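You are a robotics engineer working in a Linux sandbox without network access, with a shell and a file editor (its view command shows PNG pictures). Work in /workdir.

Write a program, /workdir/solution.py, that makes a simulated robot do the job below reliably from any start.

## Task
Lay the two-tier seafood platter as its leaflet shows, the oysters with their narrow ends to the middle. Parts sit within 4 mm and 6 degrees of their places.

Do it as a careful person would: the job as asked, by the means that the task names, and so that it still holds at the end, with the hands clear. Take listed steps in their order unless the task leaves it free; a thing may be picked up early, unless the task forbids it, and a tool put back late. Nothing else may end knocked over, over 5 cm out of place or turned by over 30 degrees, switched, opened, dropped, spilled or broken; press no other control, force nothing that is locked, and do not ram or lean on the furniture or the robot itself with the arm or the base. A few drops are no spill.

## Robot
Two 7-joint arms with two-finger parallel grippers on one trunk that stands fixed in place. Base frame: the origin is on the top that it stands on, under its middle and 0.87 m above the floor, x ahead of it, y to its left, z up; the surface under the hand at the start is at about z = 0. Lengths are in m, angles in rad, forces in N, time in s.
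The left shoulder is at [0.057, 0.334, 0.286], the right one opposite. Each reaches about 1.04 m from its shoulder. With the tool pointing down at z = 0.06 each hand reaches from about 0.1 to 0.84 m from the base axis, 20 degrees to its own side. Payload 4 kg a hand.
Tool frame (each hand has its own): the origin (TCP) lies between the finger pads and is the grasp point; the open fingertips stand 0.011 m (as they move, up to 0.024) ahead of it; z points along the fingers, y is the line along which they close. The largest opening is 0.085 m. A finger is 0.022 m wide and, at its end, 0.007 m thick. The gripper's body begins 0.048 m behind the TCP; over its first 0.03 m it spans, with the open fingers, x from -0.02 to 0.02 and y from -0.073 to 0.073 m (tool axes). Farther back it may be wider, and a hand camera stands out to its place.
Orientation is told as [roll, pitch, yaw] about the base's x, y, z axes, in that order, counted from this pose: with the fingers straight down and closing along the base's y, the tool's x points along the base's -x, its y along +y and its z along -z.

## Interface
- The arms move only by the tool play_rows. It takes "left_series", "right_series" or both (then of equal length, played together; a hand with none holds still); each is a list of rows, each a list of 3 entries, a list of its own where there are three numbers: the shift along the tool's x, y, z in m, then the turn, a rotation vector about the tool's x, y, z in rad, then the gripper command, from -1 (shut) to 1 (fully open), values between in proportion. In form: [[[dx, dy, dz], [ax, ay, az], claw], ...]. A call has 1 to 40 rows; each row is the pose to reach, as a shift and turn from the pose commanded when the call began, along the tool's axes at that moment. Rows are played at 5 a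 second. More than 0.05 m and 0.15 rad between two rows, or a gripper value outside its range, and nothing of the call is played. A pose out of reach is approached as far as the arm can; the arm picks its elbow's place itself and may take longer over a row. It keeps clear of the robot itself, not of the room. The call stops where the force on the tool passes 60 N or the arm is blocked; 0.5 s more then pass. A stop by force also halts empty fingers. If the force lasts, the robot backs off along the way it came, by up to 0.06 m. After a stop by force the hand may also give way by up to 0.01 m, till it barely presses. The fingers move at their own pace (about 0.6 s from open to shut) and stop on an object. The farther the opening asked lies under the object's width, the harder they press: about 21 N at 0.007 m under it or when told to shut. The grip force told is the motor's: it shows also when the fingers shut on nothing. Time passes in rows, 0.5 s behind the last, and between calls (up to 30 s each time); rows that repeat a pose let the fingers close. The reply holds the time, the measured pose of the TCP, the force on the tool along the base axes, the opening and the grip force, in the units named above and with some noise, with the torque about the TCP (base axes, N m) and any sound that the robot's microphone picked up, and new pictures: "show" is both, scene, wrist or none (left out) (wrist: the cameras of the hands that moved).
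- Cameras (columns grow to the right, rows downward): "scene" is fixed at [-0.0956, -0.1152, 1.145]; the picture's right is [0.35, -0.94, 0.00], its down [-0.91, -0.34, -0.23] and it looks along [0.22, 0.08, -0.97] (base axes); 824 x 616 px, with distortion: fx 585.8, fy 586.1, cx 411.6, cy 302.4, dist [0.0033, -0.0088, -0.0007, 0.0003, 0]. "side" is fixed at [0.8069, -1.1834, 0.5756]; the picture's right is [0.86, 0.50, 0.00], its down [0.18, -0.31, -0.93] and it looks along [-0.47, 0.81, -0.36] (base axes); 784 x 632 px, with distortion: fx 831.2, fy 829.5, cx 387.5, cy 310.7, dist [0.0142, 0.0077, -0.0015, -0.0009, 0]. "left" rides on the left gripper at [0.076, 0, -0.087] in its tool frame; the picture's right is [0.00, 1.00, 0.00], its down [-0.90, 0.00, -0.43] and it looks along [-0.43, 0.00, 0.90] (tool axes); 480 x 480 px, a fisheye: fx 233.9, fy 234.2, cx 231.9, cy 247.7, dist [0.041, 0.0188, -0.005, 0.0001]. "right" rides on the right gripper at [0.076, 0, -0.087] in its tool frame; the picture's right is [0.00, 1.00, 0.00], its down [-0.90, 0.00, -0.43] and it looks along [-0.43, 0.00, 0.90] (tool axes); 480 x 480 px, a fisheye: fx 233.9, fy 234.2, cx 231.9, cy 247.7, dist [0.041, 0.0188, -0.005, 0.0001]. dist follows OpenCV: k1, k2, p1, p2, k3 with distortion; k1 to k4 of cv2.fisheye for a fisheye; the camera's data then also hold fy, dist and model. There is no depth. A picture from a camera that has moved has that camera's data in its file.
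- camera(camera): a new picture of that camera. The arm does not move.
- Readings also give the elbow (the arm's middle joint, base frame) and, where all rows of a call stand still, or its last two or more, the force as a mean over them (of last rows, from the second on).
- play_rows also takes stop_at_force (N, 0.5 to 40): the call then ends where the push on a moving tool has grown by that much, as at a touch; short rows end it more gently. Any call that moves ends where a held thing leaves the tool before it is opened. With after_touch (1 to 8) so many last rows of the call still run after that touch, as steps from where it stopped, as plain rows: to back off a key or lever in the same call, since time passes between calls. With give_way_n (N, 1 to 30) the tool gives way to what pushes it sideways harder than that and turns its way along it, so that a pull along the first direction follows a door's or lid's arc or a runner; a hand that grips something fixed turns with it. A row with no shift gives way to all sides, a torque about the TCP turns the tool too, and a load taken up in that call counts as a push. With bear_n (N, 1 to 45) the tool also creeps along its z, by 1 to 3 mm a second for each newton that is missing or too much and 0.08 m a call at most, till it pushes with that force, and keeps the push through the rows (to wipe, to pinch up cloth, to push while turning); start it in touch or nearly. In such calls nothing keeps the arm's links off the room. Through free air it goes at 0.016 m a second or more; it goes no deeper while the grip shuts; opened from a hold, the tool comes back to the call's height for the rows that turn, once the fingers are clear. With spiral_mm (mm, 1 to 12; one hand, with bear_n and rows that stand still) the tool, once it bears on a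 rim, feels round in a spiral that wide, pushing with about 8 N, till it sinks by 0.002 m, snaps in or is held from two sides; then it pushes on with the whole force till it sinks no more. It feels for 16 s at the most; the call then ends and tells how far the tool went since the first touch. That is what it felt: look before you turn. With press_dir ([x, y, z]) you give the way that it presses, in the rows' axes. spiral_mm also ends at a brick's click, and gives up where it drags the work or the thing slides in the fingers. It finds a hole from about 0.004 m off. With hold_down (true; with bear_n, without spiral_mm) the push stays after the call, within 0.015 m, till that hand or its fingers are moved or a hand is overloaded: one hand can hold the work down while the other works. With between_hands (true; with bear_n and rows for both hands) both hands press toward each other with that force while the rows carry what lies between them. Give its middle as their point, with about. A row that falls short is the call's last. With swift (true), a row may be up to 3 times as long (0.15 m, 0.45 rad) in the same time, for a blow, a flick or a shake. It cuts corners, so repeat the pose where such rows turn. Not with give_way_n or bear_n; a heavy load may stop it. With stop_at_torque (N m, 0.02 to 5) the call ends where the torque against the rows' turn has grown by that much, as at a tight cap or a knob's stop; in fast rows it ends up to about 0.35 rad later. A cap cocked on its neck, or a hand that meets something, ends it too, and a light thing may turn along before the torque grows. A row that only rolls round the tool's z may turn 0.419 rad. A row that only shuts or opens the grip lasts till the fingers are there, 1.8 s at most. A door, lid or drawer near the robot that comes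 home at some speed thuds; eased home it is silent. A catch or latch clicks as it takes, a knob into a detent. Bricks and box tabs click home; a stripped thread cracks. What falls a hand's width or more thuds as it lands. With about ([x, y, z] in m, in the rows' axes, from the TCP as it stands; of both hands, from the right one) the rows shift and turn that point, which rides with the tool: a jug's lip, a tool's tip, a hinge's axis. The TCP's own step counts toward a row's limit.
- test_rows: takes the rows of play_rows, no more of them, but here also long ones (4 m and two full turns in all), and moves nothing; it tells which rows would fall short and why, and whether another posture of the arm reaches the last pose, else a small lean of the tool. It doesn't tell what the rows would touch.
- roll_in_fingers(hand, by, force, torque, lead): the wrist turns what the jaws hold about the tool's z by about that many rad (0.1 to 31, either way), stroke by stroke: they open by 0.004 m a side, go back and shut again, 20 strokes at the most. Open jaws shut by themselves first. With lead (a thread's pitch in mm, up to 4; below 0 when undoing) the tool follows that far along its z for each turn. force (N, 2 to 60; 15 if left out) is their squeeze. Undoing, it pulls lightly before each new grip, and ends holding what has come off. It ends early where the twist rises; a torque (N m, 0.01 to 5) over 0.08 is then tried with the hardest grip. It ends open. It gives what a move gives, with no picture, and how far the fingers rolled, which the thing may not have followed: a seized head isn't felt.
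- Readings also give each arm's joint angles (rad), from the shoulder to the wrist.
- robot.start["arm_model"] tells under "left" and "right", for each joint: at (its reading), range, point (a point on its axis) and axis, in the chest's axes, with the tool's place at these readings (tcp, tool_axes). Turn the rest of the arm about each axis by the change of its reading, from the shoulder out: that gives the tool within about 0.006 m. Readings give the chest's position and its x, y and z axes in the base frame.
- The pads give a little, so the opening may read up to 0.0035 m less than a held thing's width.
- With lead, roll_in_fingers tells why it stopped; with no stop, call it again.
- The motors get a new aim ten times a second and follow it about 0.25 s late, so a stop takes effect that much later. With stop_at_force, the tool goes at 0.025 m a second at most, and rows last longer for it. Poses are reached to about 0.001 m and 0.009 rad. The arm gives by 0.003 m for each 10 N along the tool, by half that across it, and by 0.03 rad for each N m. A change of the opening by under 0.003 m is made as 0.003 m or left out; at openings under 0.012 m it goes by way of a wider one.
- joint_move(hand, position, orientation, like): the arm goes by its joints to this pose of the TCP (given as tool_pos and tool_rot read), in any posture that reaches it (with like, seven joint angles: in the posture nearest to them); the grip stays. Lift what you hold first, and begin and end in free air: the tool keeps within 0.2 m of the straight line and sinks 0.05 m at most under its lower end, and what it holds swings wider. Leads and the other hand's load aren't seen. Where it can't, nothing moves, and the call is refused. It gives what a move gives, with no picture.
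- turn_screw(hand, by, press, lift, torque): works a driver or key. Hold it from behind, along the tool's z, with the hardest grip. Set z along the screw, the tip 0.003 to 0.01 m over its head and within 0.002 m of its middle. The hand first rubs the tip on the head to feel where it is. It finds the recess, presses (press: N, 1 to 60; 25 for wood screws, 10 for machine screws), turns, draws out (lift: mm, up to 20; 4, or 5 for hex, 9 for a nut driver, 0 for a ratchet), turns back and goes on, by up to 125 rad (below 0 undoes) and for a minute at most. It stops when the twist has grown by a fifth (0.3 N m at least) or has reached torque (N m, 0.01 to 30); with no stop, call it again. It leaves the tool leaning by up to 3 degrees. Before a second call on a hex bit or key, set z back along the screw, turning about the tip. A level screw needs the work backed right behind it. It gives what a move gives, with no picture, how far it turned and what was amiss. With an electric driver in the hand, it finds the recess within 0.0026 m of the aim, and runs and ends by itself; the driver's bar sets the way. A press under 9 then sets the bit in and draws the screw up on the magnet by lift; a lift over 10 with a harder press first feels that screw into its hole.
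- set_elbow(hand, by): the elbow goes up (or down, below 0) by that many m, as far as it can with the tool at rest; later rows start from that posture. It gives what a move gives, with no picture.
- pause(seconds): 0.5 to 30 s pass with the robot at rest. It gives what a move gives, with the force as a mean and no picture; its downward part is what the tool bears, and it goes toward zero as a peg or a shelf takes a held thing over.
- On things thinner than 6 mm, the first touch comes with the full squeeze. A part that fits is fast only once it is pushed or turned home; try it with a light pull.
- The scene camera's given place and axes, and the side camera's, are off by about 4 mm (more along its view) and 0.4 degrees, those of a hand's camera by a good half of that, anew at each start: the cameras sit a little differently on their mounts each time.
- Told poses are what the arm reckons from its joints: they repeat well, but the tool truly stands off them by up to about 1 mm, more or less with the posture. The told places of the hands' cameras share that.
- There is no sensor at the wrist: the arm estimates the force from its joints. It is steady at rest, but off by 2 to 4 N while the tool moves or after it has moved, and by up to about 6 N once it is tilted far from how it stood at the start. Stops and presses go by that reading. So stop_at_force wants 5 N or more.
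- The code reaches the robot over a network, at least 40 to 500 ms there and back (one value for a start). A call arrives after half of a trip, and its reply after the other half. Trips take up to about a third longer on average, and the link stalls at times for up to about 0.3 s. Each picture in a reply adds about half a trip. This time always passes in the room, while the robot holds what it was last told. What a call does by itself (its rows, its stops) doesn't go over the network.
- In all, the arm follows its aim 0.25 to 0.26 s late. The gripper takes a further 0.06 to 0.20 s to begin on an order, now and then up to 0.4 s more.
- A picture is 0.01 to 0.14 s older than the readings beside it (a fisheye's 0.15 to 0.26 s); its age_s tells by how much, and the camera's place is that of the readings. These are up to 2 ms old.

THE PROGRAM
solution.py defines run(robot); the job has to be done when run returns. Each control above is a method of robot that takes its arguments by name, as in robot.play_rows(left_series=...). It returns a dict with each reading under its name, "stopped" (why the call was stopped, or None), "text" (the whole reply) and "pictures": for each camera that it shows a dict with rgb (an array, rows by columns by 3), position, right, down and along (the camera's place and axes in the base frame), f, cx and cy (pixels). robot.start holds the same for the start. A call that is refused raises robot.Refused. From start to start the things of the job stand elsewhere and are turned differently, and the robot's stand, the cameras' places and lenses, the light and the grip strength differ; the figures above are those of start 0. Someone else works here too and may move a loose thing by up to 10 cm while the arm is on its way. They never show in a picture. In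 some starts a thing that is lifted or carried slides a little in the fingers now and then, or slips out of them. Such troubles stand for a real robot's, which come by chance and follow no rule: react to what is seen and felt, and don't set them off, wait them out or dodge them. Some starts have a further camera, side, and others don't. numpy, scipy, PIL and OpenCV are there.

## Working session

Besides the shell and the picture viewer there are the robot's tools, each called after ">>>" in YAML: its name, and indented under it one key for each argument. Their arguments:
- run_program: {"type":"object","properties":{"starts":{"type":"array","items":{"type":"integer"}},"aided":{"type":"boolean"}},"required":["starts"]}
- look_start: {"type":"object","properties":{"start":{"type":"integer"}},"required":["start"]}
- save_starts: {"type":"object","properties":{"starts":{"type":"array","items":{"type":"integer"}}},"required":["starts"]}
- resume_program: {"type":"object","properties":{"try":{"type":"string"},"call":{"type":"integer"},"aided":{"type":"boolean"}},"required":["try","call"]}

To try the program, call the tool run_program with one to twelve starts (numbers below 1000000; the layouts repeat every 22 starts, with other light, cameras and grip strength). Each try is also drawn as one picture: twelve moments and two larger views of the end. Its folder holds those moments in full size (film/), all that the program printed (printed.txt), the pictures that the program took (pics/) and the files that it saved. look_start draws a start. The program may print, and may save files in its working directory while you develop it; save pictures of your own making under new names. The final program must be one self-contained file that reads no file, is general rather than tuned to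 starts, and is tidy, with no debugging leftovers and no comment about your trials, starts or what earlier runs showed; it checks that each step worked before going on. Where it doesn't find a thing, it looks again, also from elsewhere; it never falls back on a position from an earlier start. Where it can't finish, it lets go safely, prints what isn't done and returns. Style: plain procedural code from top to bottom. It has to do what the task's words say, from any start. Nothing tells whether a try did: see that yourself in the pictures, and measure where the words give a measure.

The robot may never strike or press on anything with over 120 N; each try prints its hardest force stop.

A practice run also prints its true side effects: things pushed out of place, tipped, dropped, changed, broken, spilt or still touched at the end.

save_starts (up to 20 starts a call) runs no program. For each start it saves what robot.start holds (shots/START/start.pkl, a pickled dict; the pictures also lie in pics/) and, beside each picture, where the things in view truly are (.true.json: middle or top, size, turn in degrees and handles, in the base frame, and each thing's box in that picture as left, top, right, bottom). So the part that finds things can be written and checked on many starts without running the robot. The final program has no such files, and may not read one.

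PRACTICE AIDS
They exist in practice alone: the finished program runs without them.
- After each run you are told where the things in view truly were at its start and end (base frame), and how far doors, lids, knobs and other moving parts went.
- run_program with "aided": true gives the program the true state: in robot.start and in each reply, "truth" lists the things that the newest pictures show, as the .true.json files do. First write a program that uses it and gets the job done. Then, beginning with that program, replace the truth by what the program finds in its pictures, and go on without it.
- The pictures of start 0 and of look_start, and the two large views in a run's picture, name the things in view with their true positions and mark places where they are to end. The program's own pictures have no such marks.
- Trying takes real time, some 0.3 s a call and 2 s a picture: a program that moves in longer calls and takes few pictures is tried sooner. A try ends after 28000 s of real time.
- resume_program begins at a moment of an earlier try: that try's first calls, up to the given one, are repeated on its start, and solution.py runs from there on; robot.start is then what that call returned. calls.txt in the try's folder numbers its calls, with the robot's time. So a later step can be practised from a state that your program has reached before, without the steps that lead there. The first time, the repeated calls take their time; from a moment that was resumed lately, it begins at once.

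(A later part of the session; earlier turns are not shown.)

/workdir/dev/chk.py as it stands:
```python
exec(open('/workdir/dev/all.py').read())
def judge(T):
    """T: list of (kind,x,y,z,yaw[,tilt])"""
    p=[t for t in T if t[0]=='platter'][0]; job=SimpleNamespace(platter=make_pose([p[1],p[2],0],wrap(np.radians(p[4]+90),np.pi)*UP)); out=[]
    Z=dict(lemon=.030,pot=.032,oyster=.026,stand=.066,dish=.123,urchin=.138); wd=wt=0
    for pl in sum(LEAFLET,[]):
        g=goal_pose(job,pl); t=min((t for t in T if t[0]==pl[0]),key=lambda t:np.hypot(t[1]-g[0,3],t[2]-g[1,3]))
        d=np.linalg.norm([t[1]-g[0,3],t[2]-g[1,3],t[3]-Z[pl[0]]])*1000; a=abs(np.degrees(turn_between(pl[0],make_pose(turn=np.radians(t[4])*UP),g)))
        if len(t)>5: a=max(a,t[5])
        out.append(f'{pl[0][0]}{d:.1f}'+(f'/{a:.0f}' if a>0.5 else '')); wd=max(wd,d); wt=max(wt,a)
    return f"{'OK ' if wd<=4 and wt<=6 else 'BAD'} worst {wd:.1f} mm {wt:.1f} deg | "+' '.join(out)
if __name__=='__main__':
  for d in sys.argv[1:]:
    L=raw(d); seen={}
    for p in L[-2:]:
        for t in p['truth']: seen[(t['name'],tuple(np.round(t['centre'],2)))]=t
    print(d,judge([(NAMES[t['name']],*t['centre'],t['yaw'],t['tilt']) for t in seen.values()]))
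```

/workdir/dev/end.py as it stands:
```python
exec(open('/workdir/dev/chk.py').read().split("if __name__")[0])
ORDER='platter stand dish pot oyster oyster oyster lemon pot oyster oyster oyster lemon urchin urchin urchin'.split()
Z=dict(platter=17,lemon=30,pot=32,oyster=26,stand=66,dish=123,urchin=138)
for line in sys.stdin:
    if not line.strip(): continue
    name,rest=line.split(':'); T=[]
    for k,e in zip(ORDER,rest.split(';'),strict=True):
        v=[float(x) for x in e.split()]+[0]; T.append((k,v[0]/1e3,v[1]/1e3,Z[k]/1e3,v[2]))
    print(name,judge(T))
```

>>> run_program:
  starts: [122,123,124,125,126,127,128,129,130,131,132]

```text
start 122: the program ran to its end; ended at 1034 s after 421 calls; force stops 0; side effects: none; picture: runs/017_start122/film.png
truly, at the start (base frame, m): ice platter middle [0.374, -0.154, 0.017], turned -96.0 degrees; ring stand middle [0.268, -0.4, 0.05], turned -94.0 degrees; ice dish middle [0.496, -0.457, 0.017], turned -69.0 degrees; sauce pot middle [0.14, -0.583, 0.016], turned -100.0 degrees; oyster middle [0.248, 0.271, 0.014], turned 0.0 degrees; oyster middle [0.249, 0.199, 0.014], turned 5.0 degrees; oyster middle [0.249, 0.127, 0.014], turned -5.0 degrees; lemon half middle [0.225, -0.506, 0.014], turned -93.0 degrees; sauce pot middle [0.304, -0.606, 0.016], turned 91.0 degrees; oyster middle [0.352, 0.272, 0.014], turned 0.0 degrees; oyster middle [0.353, 0.2, 0.014], turned 5.0 degrees; oyster middle [0.353, 0.128, 0.014], turned -5.0 degrees; lemon half middle [0.166, -0.432, 0.014], turned -80.0 degrees; sea urchin middle [0.445, 0.272, 0.018], turned -90.0 degrees; sea urchin middle [0.445, 0.2, 0.018], turned -90.0 degrees; sea urchin middle [0.446, 0.128, 0.018], turned -90.0 degrees
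truly, at the end (base frame, m): ice platter middle [0.374, -0.154, 0.017], turned -95.0 degrees; ring stand middle [0.374, -0.155, 0.066], turned -95.0 degrees; ice dish middle [0.375, -0.156, 0.123], turned -60.0 degrees; sauce pot middle [0.385, -0.042, 0.032], turned -105.0 degrees; oyster middle [0.271, -0.109, 0.026], turned 157.0 degrees; oyster middle [0.485, -0.13, 0.026], turned 12.0 degrees; oyster middle [0.477, -0.2, 0.026], turned -23.0 degrees; lemon half middle [0.448, -0.069, 0.03], turned 6.0 degrees; sauce pot middle [0.364, -0.267, 0.032], turned 91.0 degrees; oyster middle [0.316, -0.057, 0.026], turned 122.0 degrees; oyster middle [0.431, -0.25, 0.026], turned -60.0 degrees; oyster middle [0.263, -0.178, 0.026], turned -168.0 degrees; lemon half middle [0.3, -0.237, 0.03], turned -55.0 degrees; sea urchin middle [0.333, -0.15, 0.138], turned -24.0 degrees; sea urchin middle [0.399, -0.121, 0.138], turned -97.0 degrees; sea urchin middle [0.392, -0.193, 0.138], turned -24.0 degrees
The platter is laid.

start 123: the program ran to its end; ended at 913 s after 360 calls; force stops 0; side effects: none; picture: runs/017_start123/film.png
truly, at the start (base frame, m): ice platter middle [0.386, 0.057, 0.017], turned -91.0 degrees; ring stand middle [0.308, -0.192, 0.05], turned -116.0 degrees; ice dish middle [0.529, -0.235, 0.017], turned -87.0 degrees; sauce pot middle [0.346, -0.362, 0.016], turned 42.0 degrees; oyster middle [0.223, 0.473, 0.014], turned 1.0 degrees; oyster middle [0.224, 0.401, 0.014], turned 6.0 degrees; oyster middle [0.225, 0.329, 0.014], turned -4.0 degrees; lemon half middle [0.172, -0.342, 0.014], turned -87.0 degrees; sauce pot middle [0.093, -0.085, 0.016], turned -23.0 degrees; oyster middle [0.327, 0.475,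 0.014], turned 1.0 degrees; oyster middle [0.328, 0.403, 0.014], turned 6.0 degrees; oyster middle [0.329, 0.331, 0.014], turned -4.0 degrees; lemon half middle [0.145, -0.236, 0.014], turned 155.0 degrees; sea urchin middle [0.419, 0.476, 0.018], turned -89.0 degrees; sea urchin middle [0.421, 0.404, 0.018], turned -89.0 degrees; sea urchin middle [0.422, 0.332, 0.018], turned -89.0 degrees
truly, at the end (base frame, m): ice platter middle [0.386, 0.057, 0.017], turned -91.0 degrees; ring stand middle [0.386, 0.057, 0.066], turned -90.0 degrees; ice dish middle [0.386, 0.058, 0.123], turned -89.0 degrees; sauce pot middle [0.388, 0.168, 0.032], turned 41.0 degrees; oyster middle [0.493, 0.02, 0.026], turned -19.0 degrees; oyster middle [0.279, 0.024, 0.026], turned -163.0 degrees; oyster middle [0.451, -0.035, 0.026], turned -55.0 degrees; lemon half middle [0.319, -0.032, 0.03], turned -133.0 degrees; sauce pot middle [0.383, -0.055, 0.032], turned -55.0 degrees; oyster middle [0.322, 0.148, 0.026], turned 126.0 degrees; oyster middle [0.494, 0.09, 0.026], turned 17.0 degrees; oyster middle [0.28, 0.093, 0.026], turned 161.0 degrees; lemon half middle [0.452, 0.146, 0.03], turned 109.0 degrees; sea urchin middle [0.406, 0.02, 0.138], turned -92.0 degrees; sea urchin middle [0.344, 0.058, 0.138], turned -19.0 degrees; sea urchin middle [0.408, 0.094, 0.138], turned -92.0 degrees
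The platter is laid.

start 124: the program ran to its end; ended at 891 s after 356 calls; force stops 0; side effects: none; picture: runs/017_start124/film.png
truly, at the start (base frame, m): ice platter middle [0.361, 0.099, 0.017], turned -89.0 degrees; ring stand middle [0.142, -0.143, 0.05], turned -7.0 degrees; ice dish middle [0.5, -0.268, 0.017], turned 154.0 degrees; sauce pot middle [0.527, -0.11, 0.016], turned 107.0 degrees; oyster middle [0.201, 0.49, 0.014], turned 1.0 degrees; oyster middle [0.202, 0.418, 0.014], turned 6.0 degrees; oyster middle [0.203, 0.346, 0.014], turned -4.0 degrees; lemon half middle [0.328, -0.151, 0.014], turned -161.0 degrees; sauce pot middle [0.312, -0.291, 0.016], turned -65.0 degrees; oyster middle [0.305, 0.492, 0.014], turned 1.0 degrees; oyster middle [0.306, 0.42, 0.014], turned 6.0 degrees; oyster middle [0.307, 0.348, 0.014], turned -4.0 degrees; lemon half middle [0.156, -0.313, 0.014], turned -78.0 degrees; sea urchin middle [0.397, 0.494, 0.018], turned -89.0 degrees; sea urchin middle [0.399, 0.422, 0.018], turned -89.0 degrees; sea urchin middle [0.4, 0.35, 0.018], turned -89.0 degrees
truly, at the end (base frame, m): ice platter middle [0.361, 0.099, 0.017], turned -89.0 degrees; ring stand middle [0.361, 0.1, 0.066], turned 1.0 degrees; ice dish middle [0.362, 0.1, 0.123], turned 154.0 degrees; sauce pot middle [0.363, -0.012, 0.032], turned 108.0 degrees; oyster middle [0.469, 0.066, 0.026], turned -17.0 degrees; oyster middle [0.254, 0.062, 0.026], turned -161.0 degrees; oyster middle [0.429, 0.009, 0.026], turned -53.0 degrees; lemon half middle [0.426, 0.191, 0.03], turned -145.0 degrees; sauce pot middle [0.36, 0.211, 0.032], turned -50.0 degrees; oyster middle [0.294, 0.188, 0.026], turned 127.0 degrees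; oyster middle [0.467, 0.136, 0.026], turned 19.0 degrees; oyster middle [0.255, 0.133, 0.026], turned 162.0 degrees; lemon half middle [0.297, 0.007, 0.03], turned -138.0 degrees; sea urchin middle [0.383, 0.063, 0.138], turned -89.0 degrees; sea urchin middle [0.32, 0.098, 0.138], turned -17.0 degrees; sea urchin middle [0.382, 0.137, 0.138], turned -90.0 degrees
The platter is laid.

start 125: the program ran to its end; ended at 1270 s after 511 calls; force stops 0; side effects: none; picture: runs/017_start125/film.png
truly, at the start (base frame, m): ice platter middle [0.333, -0.049, 0.017], turned -90.0 degrees; ring stand middle [0.298, -0.294, 0.05], turned -97.0 degrees; ice dish middle [0.466, -0.332, 0.017], turned -78.0 degrees; sauce pot middle [0.376, -0.505, 0.016], turned -92.0 degrees; oyster middle [0.264, 0.389, 0.014], turned -4.0 degrees; oyster middle [0.259, 0.317, 0.014], turned 1.0 degrees; oyster middle [0.254, 0.246, 0.014], turned -9.0 degrees; lemon half middle [0.244, -0.417, 0.014], turned 15.0 degrees; sauce pot middle [0.134, -0.488, 0.016], turned 49.0 degrees; oyster middle [0.368, 0.382, 0.014], turned -4.0 degrees; oyster middle [0.363, 0.311, 0.014], turned 1.0 degrees; oyster middle [0.358, 0.239, 0.014], turned -9.0 degrees; lemon half middle [0.044, -0.157, 0.014], turned 112.0 degrees; sea urchin middle [0.46, 0.376, 0.018], turned -94.0 degrees; sea urchin middle [0.455, 0.304, 0.018], turned -94.0 degrees; sea urchin middle [0.451, 0.233, 0.018], turned -94.0 degrees
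truly, at the end (base frame, m): ice platter middle [0.333, -0.049, 0.017], turned -90.0 degrees; ring stand middle [0.333, -0.049, 0.066], turned -89.0 degrees; ice dish middle [0.334, -0.049, 0.123], turned -75.0 degrees; sauce pot middle [0.335, -0.161, 0.032], turned -47.0 degrees; oyster middle [0.225, -0.085, 0.026], turned -162.0 degrees; oyster middle [0.44, -0.084, 0.026], turned -18.0 degrees; oyster middle [0.226, -0.015, 0.026], turned 162.0 degrees; lemon half middle [0.268, -0.139, 0.03], turned 15.0 degrees; sauce pot middle [0.333, 0.063, 0.032], turned -161.0 degrees; oyster middle [0.398, -0.14, 0.026], turned -54.0 degrees; oyster middle [0.44, -0.014, 0.026], turned 18.0 degrees; oyster middle [0.267, 0.041, 0.026], turned 126.0 degrees; lemon half middle [0.399, 0.041, 0.03], turned 82.0 degrees; sea urchin middle [0.354, -0.013, 0.138], turned -92.0 degrees; sea urchin middle [0.293, -0.049, 0.138], turned -19.0 degrees; sea urchin middle [0.354, -0.085, 0.138], turned -161.0 degrees
Trying again: stopped in row 5 (right hand): the held thing left the tool; the commanded pose is now the measured one
Trying again: things round the pot have moved
The platter is laid.

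start 126: the program ran to its end; ended at 925 s after 354 calls; force stops 0; side effects: none; picture: runs/017_start126/film.png
truly, at the start (base frame, m): ice platter middle [0.38, 0.059, 0.017], turned -93.0 degrees; ring stand middle [0.156, -0.211, 0.05], turned 175.0 degrees; ice dish middle [0.368, -0.237, 0.017], turned 112.0 degrees; sauce pot middle [0.112, -0.106, 0.016], turned -121.0 degrees; oyster middle [0.229, 0.483, 0.014], turned 0.0 degrees; oyster middle [0.229, 0.411, 0.014], turned 5.0 degrees; oyster middle [0.228, 0.339, 0.014], turned -5.0 degrees; lemon half middle [0.289, -0.392, 0.014], turned 92.0 degrees; sauce pot middle [0.486, -0.394, 0.016], turned -178.0 degrees; oyster middle [0.333, 0.483, 0.014], turned 0.0 degrees; oyster middle [0.333, 0.411, 0.014], turned 5.0 degrees; oyster middle [0.332, 0.338, 0.014], turned -5.0 degrees; lemon half middle [0.197, -0.317, 0.014], turned -4.0 degrees; sea urchin middle [0.425, 0.482, 0.018], turned -90.0 degrees; sea urchin middle [0.425, 0.41, 0.018], turned -90.0 degrees; sea urchin middle [0.425, 0.338, 0.018], turned -90.0 degrees
truly, at the end (base frame, m): ice platter middle [0.38, 0.059, 0.017], turned -93.0 degrees; ring stand middle [0.38, 0.059, 0.066], turned 176.0 degrees; ice dish middle [0.379, 0.059, 0.123], turned 112.0 degrees; sauce pot middle [0.386, 0.171, 0.032], turned -109.0 degrees; oyster middle [0.484, 0.018, 0.026], turned -21.0 degrees; oyster middle [0.271, 0.029, 0.026], turned -165.0 degrees; oyster middle [0.44, -0.036, 0.026], turned -57.0 degrees; lemon half middle [0.45, 0.145, 0.03], turned 148.0 degrees; sauce pot middle [0.373, -0.053, 0.032], turned 179.0 degrees; oyster middle [0.318, 0.152, 0.026], turned 124.0 degrees; oyster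 middle [0.488, 0.088, 0.026], turned 14.0 degrees; oyster middle [0.275, 0.099, 0.026], turned 158.0 degrees; lemon half middle [0.309, -0.028, 0.03], turned -68.0 degrees; sea urchin middle [0.398, 0.022, 0.138], turned -93.0 degrees; sea urchin middle [0.402, 0.094, 0.138], turned -95.0 degrees; sea urchin middle [0.337, 0.061, 0.138], turned -22.0 degrees
The platter is laid.

start 127: the program ran to its end; ended at 1087 s after 386 calls; force stops 0; side effects: none; picture: runs/017_start127/film.png
truly, at the start (base frame, m): ice platter middle [0.36, -0.031, 0.017], turned -90.0 degrees; ring stand middle [0.197, -0.278, 0.05], turned -68.0 degrees; ice dish middle [0.49, -0.321, 0.017], turned -79.0 degrees; sauce pot middle [0.322, -0.279, 0.016], turned 105.0 degrees; oyster middle [0.195, 0.355, 0.014], turned 6.0 degrees; oyster middle [0.203, 0.283, 0.014], turned 11.0 degrees; oyster middle [0.21, 0.212, 0.014], turned 1.0 degrees; lemon half middle [0.321, -0.366, 0.014], turned 175.0 degrees; sauce pot middle [0.307, -0.48, 0.016], turned -59.0 degrees; oyster middle [0.299, 0.365, 0.014], turned 6.0 degrees; oyster middle [0.306, 0.294, 0.014], turned 11.0 degrees; oyster middle [0.313, 0.222, 0.014], turned 1.0 degrees; lemon half middle [0.223, -0.483, 0.014], turned -17.0 degrees; sea urchin middle [0.391, 0.374, 0.018], turned -84.0 degrees; sea urchin middle [0.398, 0.303, 0.018], turned -84.0 degrees; sea urchin middle [0.405, 0.231, 0.018], turned -84.0 degrees
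truly, at the end (base frame, m): ice platter middle [0.36, -0.031, 0.017], turned -90.0 degrees; ring stand middle [0.36, -0.031, 0.066], turned -89.0 degrees; ice dish middle [0.361, -0.031, 0.123], turned -77.0 degrees; sauce pot middle [0.361, 0.081, 0.032], turned 90.0 degrees; oyster middle [0.255, 0.003, 0.026], turned 163.0 degrees; oyster middle [0.467, -0.065, 0.026], turned -18.0 degrees; oyster middle [0.467, 0.004, 0.026], turned 18.0 degrees; lemon half middle [0.426, 0.06, 0.03], turned -104.0 degrees; sauce pot middle [0.361, -0.143, 0.032], turned -58.0 degrees; oyster middle [0.426, -0.122, 0.026], turned -54.0 degrees; oyster middle [0.293, 0.06, 0.026], turned 126.0 degrees; oyster middle [0.252, -0.067, 0.026], turned -162.0 degrees; lemon half middle [0.296, -0.121, 0.03], turned -47.0 degrees; sea urchin middle [0.319, -0.031, 0.138], turned -19.0 degrees; sea urchin middle [0.382, 0.005, 0.138], turned -90.0 degrees; sea urchin middle [0.382, -0.067, 0.138], turned -90.0 degrees
Trying again: things round the lemon have moved
The platter is laid.

start 128: the program ran to its end; ended at 838 s after 347 calls; force stops 0; side effects: none; picture: runs/017_start128/film.png
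truly, at the start (base frame, m): ice platter middle [0.355, 0.062, 0.017], turned -89.0 degrees; ring stand middle [0.366, -0.224, 0.05], turned -96.0 degrees; ice dish middle [0.541, -0.215, 0.017], turned 177.0 degrees; sauce pot middle [0.333, -0.345, 0.016], turned 169.0 degrees; oyster middle [0.258, 0.434, 0.014], turned 2.0 degrees; oyster middle [0.26, 0.362, 0.014], turned 7.0 degrees; oyster middle [0.262, 0.29, 0.014], turned -3.0 degrees; lemon half middle [0.12, -0.099, 0.014], turned -104.0 degrees; sauce pot middle [0.27, -0.435, 0.016], turned -7.0 degrees; oyster middle [0.362, 0.437, 0.014], turned 2.0 degrees; oyster middle [0.364, 0.365, 0.014], turned 7.0 degrees; oyster middle [0.366, 0.293, 0.014], turned -3.0 degrees; lemon half middle [0.169, -0.312, 0.014], turned -127.0 degrees; sea urchin middle [0.455, 0.439, 0.018], turned -88.0 degrees; sea urchin middle [0.457, 0.367, 0.018], turned -88.0 degrees; sea urchin middle [0.459, 0.295, 0.018], turned -88.0 degrees
truly, at the end (base frame, m): ice platter middle [0.355, 0.062, 0.017], turned -89.0 degrees; ring stand middle [0.355, 0.062, 0.066], turned -90.0 degrees; ice dish middle [0.355, 0.062, 0.123], turned 177.0 degrees; sauce pot middle [0.353, 0.174, 0.032], turned 173.0 degrees; oyster middle [0.247, 0.096, 0.026], turned 163.0 degrees; oyster middle [0.462, 0.029, 0.026], turned -17.0 degrees; oyster middle [0.461, 0.097, 0.026], turned 19.0 degrees; lemon half middle [0.419, 0.153, 0.03], turned -118.0 degrees; sauce pot middle [0.356, -0.05, 0.032], turned -6.0 degrees; oyster middle [0.248, 0.026, 0.026], turned -161.0 degrees; oyster middle [0.422, -0.028, 0.026], turned -54.0 degrees; oyster middle [0.287, 0.152, 0.026], turned 127.0 degrees; lemon half middle [0.29, -0.029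, 0.03], turned -172.0 degrees; sea urchin middle [0.376, 0.026, 0.138], turned -89.0 degrees; sea urchin middle [0.375, 0.099, 0.138], turned -90.0 degrees; sea urchin middle [0.313, 0.062, 0.138], turned -90.0 degrees
The platter is laid.

start 129: the program ran to its end; ended at 846 s after 359 calls; force stops 0; side effects: none; picture: runs/017_start129/film.png
truly, at the start (base frame, m): ice platter middle [0.379, -0.042, 0.017], turned -89.0 degrees; ring stand middle [0.084, -0.19, 0.05], turned 138.0 degrees; ice dish middle [0.418, -0.333, 0.017], turned -107.0 degrees; sauce pot middle [0.179, -0.312, 0.016], turned -67.0 degrees; oyster middle [0.309, 0.379, 0.014], turned 1.0 degrees; oyster middle [0.31, 0.308, 0.014], turned 6.0 degrees; oyster middle [0.312, 0.235, 0.014], turned -4.0 degrees; lemon half middle [0.267, -0.303, 0.014], turned -2.0 degrees; sauce pot middle [0.474, -0.485, 0.016], turned -43.0 degrees; oyster middle [0.413, 0.381, 0.014], turned 1.0 degrees; oyster middle [0.414, 0.309, 0.014], turned 6.0 degrees; oyster middle [0.416, 0.237, 0.014], turned -4.0 degrees; lemon half middle [0.192, -0.418, 0.014], turned -39.0 degrees; sea urchin middle [0.506, 0.382, 0.018], turned -89.0 degrees; sea urchin middle [0.507, 0.31, 0.018], turned -89.0 degrees; sea urchin middle [0.508, 0.238, 0.018], turned -89.0 degrees
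truly, at the end (base frame, m): ice platter middle [0.379, -0.042, 0.017], turned -89.0 degrees; ring stand middle [0.379, -0.042, 0.066], turned -179.0 degrees; ice dish middle [0.379, -0.043, 0.123], turned -106.0 degrees; sauce pot middle [0.38, -0.154, 0.032], turned -96.0 degrees; oyster middle [0.272, -0.009, 0.026], turned 163.0 degrees; oyster middle [0.487, -0.075, 0.026], turned -17.0 degrees; oyster middle [0.486, -0.006, 0.026], turned 18.0 degrees; lemon half middle [0.314, -0.134, 0.03], turned -31.0 degrees; sauce pot middle [0.377, 0.069, 0.032], turned -42.0 degrees; oyster middle [0.272, -0.079, 0.026], turned -162.0 degrees; oyster middle [0.312, 0.047, 0.026], turned 127.0 degrees; oyster middle [0.447, -0.132, 0.026], turned -53.0 degrees; lemon half middle [0.443, 0.049, 0.03], turned 22.0 degrees; sea urchin middle [0.399, -0.006, 0.138], turned -90.0 degrees; sea urchin middle [0.337, -0.042, 0.138], turned -18.0 degrees; sea urchin middle [0.4, -0.078, 0.138], turned -162.0 degrees
The platter is laid.

start 130: the program ran to its end; ended at 965 s after 348 calls; force stops 0; side effects: none; picture: runs/017_start130/film.png
truly, at the start (base frame, m): ice platter middle [0.366, 0.061, 0.017], turned -90.0 degrees; ring stand middle [0.282, -0.171, 0.05], turned -88.0 degrees; ice dish middle [0.455, -0.209, 0.017], turned -84.0 degrees; sauce pot middle [0.168, -0.209, 0.016], turned -78.0 degrees; oyster middle [0.29, 0.432, 0.014], turned 3.0 degrees; oyster middle [0.294, 0.36, 0.014], turned 8.0 degrees; oyster middle [0.298, 0.288, 0.014], turned -2.0 degrees; lemon half middle [0.391, -0.349, 0.014], turned 12.0 degrees; sauce pot middle [0.237, -0.273, 0.016], turned 1.0 degrees; oyster middle [0.394, 0.438,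 0.014], turned 3.0 degrees; oyster middle [0.398, 0.366, 0.014], turned 8.0 degrees; oyster middle [0.402, 0.294, 0.014], turned -2.0 degrees; lemon half middle [0.313, -0.328, 0.014], turned -12.0 degrees; sea urchin middle [0.486, 0.443, 0.018], turned -87.0 degrees; sea urchin middle [0.49, 0.371, 0.018], turned -87.0 degrees; sea urchin middle [0.494, 0.299, 0.018], turned -87.0 degrees
truly, at the end (base frame, m): ice platter middle [0.366, 0.061, 0.017], turned -90.0 degrees; ring stand middle [0.366, 0.061, 0.066], turned -91.0 degrees; ice dish middle [0.366, 0.059, 0.123], turned -86.0 degrees; sauce pot middle [0.367, 0.172, 0.032], turned -63.0 degrees; oyster middle [0.259, 0.028, 0.026], turned -163.0 degrees; oyster middle [0.474, 0.026, 0.026], turned -19.0 degrees; oyster middle [0.26, 0.096, 0.026], turned 161.0 degrees; lemon half middle [0.301, -0.028, 0.03], turned 11.0 degrees; sauce pot middle [0.365, -0.05, 0.032], turned 15.0 degrees; oyster middle [0.302, 0.152, 0.026], turned 125.0 degrees; oyster middle [0.475, 0.095, 0.026], turned 18.0 degrees; oyster middle [0.431, -0.03, 0.026], turned -55.0 degrees; lemon half middle [0.433, 0.151, 0.03], turned 33.0 degrees; sea urchin middle [0.387, 0.097, 0.138], turned -91.0 degrees; sea urchin middle [0.324, 0.06, 0.138], turned -91.0 degrees; sea urchin middle [0.387, 0.024, 0.138], turned 52.0 degrees
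The platter is laid.

start 131: the program ran to its end; ended at 989 s after 405 calls; force stops 0; side effects: none; picture: runs/017_start131/film.png
truly, at the start (base frame, m): ice platter middle [0.37, -0.037, 0.017], turned -89.0 degrees; ring stand middle [0.437, -0.474, 0.05], turned -90.0 degrees; ice dish middle [0.377, -0.311, 0.017], turned -9.0 degrees; sauce pot middle [0.212, -0.363, 0.016], turned 97.0 degrees; oyster middle [0.208, 0.372, 0.014], turned -4.0 degrees; oyster middle [0.204, 0.301, 0.014], turned 1.0 degrees; oyster middle [0.199, 0.229, 0.014], turned -9.0 degrees; lemon half middle [0.135, -0.445, 0.014], turned -97.0 degrees; sauce pot middle [0.521, -0.361, 0.016], turned 72.0 degrees; oyster middle [0.312, 0.366, 0.014], turned -4.0 degrees; oyster middle [0.308, 0.294, 0.014], turned 1.0 degrees; oyster middle [0.303, 0.222, 0.014], turned -9.0 degrees; lemon half middle [0.304, -0.478, 0.014], turned -166.0 degrees; sea urchin middle [0.404, 0.36, 0.018], turned -94.0 degrees; sea urchin middle [0.4, 0.288, 0.018], turned -94.0 degrees; sea urchin middle [0.396, 0.217, 0.018], turned -94.0 degrees
truly, at the end (base frame, m): ice platter middle [0.37, -0.037, 0.017], turned -89.0 degrees; ring stand middle [0.37, -0.037, 0.066], turned -89.0 degrees; ice dish middle [0.37, -0.037, 0.123], turned -12.0 degrees; sauce pot middle [0.373, -0.149, 0.032], turned 83.0 degrees; oyster middle [0.264, -0.076, 0.026], turned -160.0 degrees; oyster middle [0.476, 0.0, 0.026], turned 20.0 degrees; oyster middle [0.261, -0.005, 0.026], turned 163.0 degrees; lemon half middle [0.433, 0.055, 0.03], turned 70.0 degrees; sauce pot middle [0.368, 0.074, 0.032], turned 104.0 degrees; oyster middle [0.438, -0.127, 0.026], turned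 -53.0 degrees; oyster middle [0.479, -0.07, 0.026], turned -17.0 degrees; oyster middle [0.301, 0.052, 0.026], turned 128.0 degrees; lemon half middle [0.306, -0.129, 0.03], turned 165.0 degrees; sea urchin middle [0.39, 0.0, 0.138], turned -89.0 degrees; sea urchin middle [0.327, -0.038, 0.138], turned 54.0 degrees; sea urchin middle [0.392, -0.073, 0.138], turned -88.0 degrees
Trying again: things round the urchin have moved
The platter is laid.

start 132: the program ran to its end; ended at 917 s after 353 calls; force stops 0; side effects: none; picture: runs/017_start132/film.png
truly, at the start (base frame, m): ice platter middle [0.358, 0.047, 0.017], turned -92.0 degrees; ring stand middle [0.262, -0.195, 0.05], turned -85.0 degrees; ice dish middle [0.437, -0.224, 0.017], turned -92.0 degrees; sauce pot middle [0.397, -0.358, 0.016], turned 111.0 degrees; oyster middle [0.224, 0.446, 0.014], turned 0.0 degrees; oyster middle [0.224, 0.374, 0.014], turned 5.0 degrees; oyster middle [0.224, 0.302, 0.014], turned -5.0 degrees; lemon half middle [0.171, -0.345, 0.014], turned 131.0 degrees; sauce pot middle [0.279, -0.349, 0.016], turned 179.0 degrees; oyster middle [0.328, 0.446, 0.014], turned 0.0 degrees; oyster middle [0.328, 0.374, 0.014], turned 5.0 degrees; oyster middle [0.328, 0.302, 0.014], turned -5.0 degrees; lemon half middle [0.148, -0.445, 0.014], turned 84.0 degrees; sea urchin middle [0.421, 0.446, 0.018], turned -90.0 degrees; sea urchin middle [0.421, 0.374, 0.018], turned -90.0 degrees; sea urchin middle [0.42, 0.302, 0.018], turned -90.0 degrees
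truly, at the end (base frame, m): ice platter middle [0.358, 0.047, 0.017], turned -92.0 degrees; ring stand middle [0.358, 0.047, 0.066], turned -92.0 degrees; ice dish middle [0.359, 0.047, 0.123], turned -92.0 degrees; sauce pot middle [0.363, 0.159, 0.032], turned 108.0 degrees; oyster middle [0.251, 0.015, 0.026], turned -164.0 degrees; oyster middle [0.421, -0.046, 0.026], turned -56.0 degrees; oyster middle [0.464, 0.009, 0.026], turned -20.0 degrees; lemon half middle [0.426, 0.135, 0.03], turned 143.0 degrees; sauce pot middle [0.353, -0.065, 0.032], turned 176.0 degrees; oyster middle [0.297, 0.14, 0.026], turned 125.0 degrees; oyster middle [0.466, 0.078, 0.026], turned 16.0 degrees; oyster middle [0.253, 0.086, 0.026], turned 160.0 degrees; lemon half middle [0.29, -0.042, 0.03], turned -114.0 degrees; sea urchin middle [0.379, 0.01, 0.138], turned -92.0 degrees; sea urchin middle [0.317, 0.048, 0.138], turned -21.0 degrees; sea urchin middle [0.38, 0.083, 0.138], turned -93.0 degrees
The platter is laid.
```

```bash
cd /workdir; python3 dev/end.py <<'EOF'
122: 374 -154 -95;374 -155 -95;375 -156;385 -42;271 -109 157;485 -130 12;477 -200 -23;448 -69;364 -267;316 -57 122;431 -250 -60;263 -178 -168;300 -237;333 -150 -24;399 -121 -97;392 -193 -24
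123: 386 57 -91;386 57 -90;386 58;388 168;493 20 -19;279 24 -163;451 -35 -55;319 -32;383 -55;322 148 126;494 90 17;280 93 161;452 146;406 20 -92;344 58 -19;408 94 -92
124: 361 99 -89;361 100 1;362 100;363 -12;469 66 -17;254 62 -161;429 9 -53;426 191;360 211;294 188 127;467 136 19;255 133 162;297 7;383 63 -89;320 98 -17;382 137 -90
125: 333 -49 -90;333 -49 -89;334 -49;335 -161;225 -85 -162;440 -84 -18;226 -15 162;268 -139;333 63;398 -140 -54;440 -14 18;267 41 126;399 41;354 -13 -92;293 -49 -19;354 -85 -161
126: 380 59 -93;380 59 176;379 59;386 171;484 18 -21;271 29 -165;440 -36 -57;450 145;373 -53;318 152 124;488 88 14;275 99 158;309 -28;398 22 -93;402 94 -95;337 61 -22
127: 360 -31 -90;360 -31 -89;361 -31;361 81;255 3 163;467 -65 -18;467 4 18;426 60;361 -143;426 -122 -54;293 60 126;252 -67 -162;296 -121;319 -31 -19;382 5 -90;382 -67 -90
128: 355 62 -89;355 62 -90;355 62;353 174;247 96 163;462 29 -17;461 97 19;419 153;356 -50;248 26 -161;422 -28 -54;287 152 127;290 -29;376 26 -89;375 99 -90;313 62 -90
129: 379 -42 -89;379 -42 -179;379 -43;380 -154;272 -9 163;487 -75 -17;486 -6 18;314 -134;377 69;272 -79 -162;312 47 127;447 -132 -53;443 49;399 -6 -90;337 -42 -18;400 -78 -162
130: 366 61 -90;366 61 -91;366 59;367 172;259 28 -163;474 26 -19;260 96 161;301 -28;365 -50;302 152 125;475 95 18;431 -30 -55;433 151;387 97 -91;324 60 -91;387 24 52
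131: 370 -37 -89;370 -37 -89;370 -37;373 -149;264 -76 -160;476 0 20;261 -5 163;433 55;368 74;438 -127 -53;479 -70 -17;301 52 128;306 -129;390 0 -89;327 -38 54;392 -73 -88
132: 358 47 -92;358 47 -92;359 47;363 159;251 15 -164;421 -46 -56;464 9 -20;426 135;353 -65;297 140 125;466 78 16;253 86 160;290 -42;379 10 -92;317 48 -21;380 83 -93
EOF
ls runs/017_start122; grep -n -i "stop\|thud\|sound" runs/017_start122/calls.txt | cut -c1-200 | head -5
```

```text
122 OK  worst 2.2 mm 2.0 deg | l0.7 l1.6 p1.3 p1.4 o2.2/1 o1.0/1 o1.2 o2.2/1 o0.7/1 o2.2 s1.0 d2.2 u1.7/2 u0.9/1 u1.0/1
123 OK  worst 1.5 mm 1.0 deg | l1.5 l0.6 p1.0 p1.0 o0.9 o0.8/1 o0.5 o0.3 o0.8 o1.2 s0.0/1 d1.0 u1.1/1 u0.3 u0.4/1
124 OK  worst 1.7 mm 1.0 deg | l0.8 l0.4 p1.0 p1.0 o0.5 o0.6 o1.7/1 o1.2 o0.8 o0.9 s1.0 d1.4 u1.4/1 u1.0 u0.4
125 OK  worst 2.0 mm 2.0 deg | l0.6 l1.0 p0.0 p2.0 o0.6 o0.6 o0.8 o2.0 o0.9 o0.6 s0.0/1 d1.0 u0.4/2 u2.0/1 u0.4/1
126 OK  worst 1.5 mm 2.0 deg | l1.1 l0.5 p0.2 p1.1 o0.2/1 o1.4/1 o0.5/1 o1.3 o1.5 o1.0 s0.0/1 d1.0 u0.9/2 u1.1/1 u1.1
127 OK  worst 2.0 mm 1.0 deg | l0.4 l1.9 p1.0 p1.0 o0.6 o1.2 o1.6/1 o2.0 o0.4 o0.8 s0.0/1 d1.0 u1.1 u1.0/1 u1.1
128 OK  worst 1.5 mm 1.0 deg | l0.8 l1.1 p0.0 p1.0 o1.5 o0.8 o1.5 o1.2 o0.7/1 o0.3 s0.0/1 d0.0 u0.4/1 u0.7/1 u0.6
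129 OK  worst 1.2 mm 1.0 deg | l0.8 l0.8 p1.0 p1.0 o1.2/1 o0.6 o0.3 o1.2/1 o0.8 o0.9 s0.0 d1.0 u0.8/1 u0.7/1 u0.6/1
130 OK  worst 2.6 mm 2.0 deg | l1.3 l1.8 p1.4 p1.4 o2.6 o1.9/1 o0.6/1 o1.7/1 o0.9/1 o1.5/1 s0.0/1 d2.0 u0.4/1 u1.0/1 u0.6/2
131 OK  worst 2.5 mm 1.0 deg | l1.3 l0.4 p1.0 p1.0 o0.5/1 o1.7/1 o2.0 o2.5/1 o0.8 o1.9 s0.0 d0.0 u0.4 u1.0/1 u0.4/1
132 OK  worst 1.6 mm 1.0 deg | l1.0 l1.2 p1.1 p1.1 o0.4 o1.6/1 o0.7 o1.3 o0.4 o0.8 s0.0 d1.0 u0.5/1 u1.1/1 u1.3
calls.txt
film
film.png
pics
printed.txt
solution.py
```

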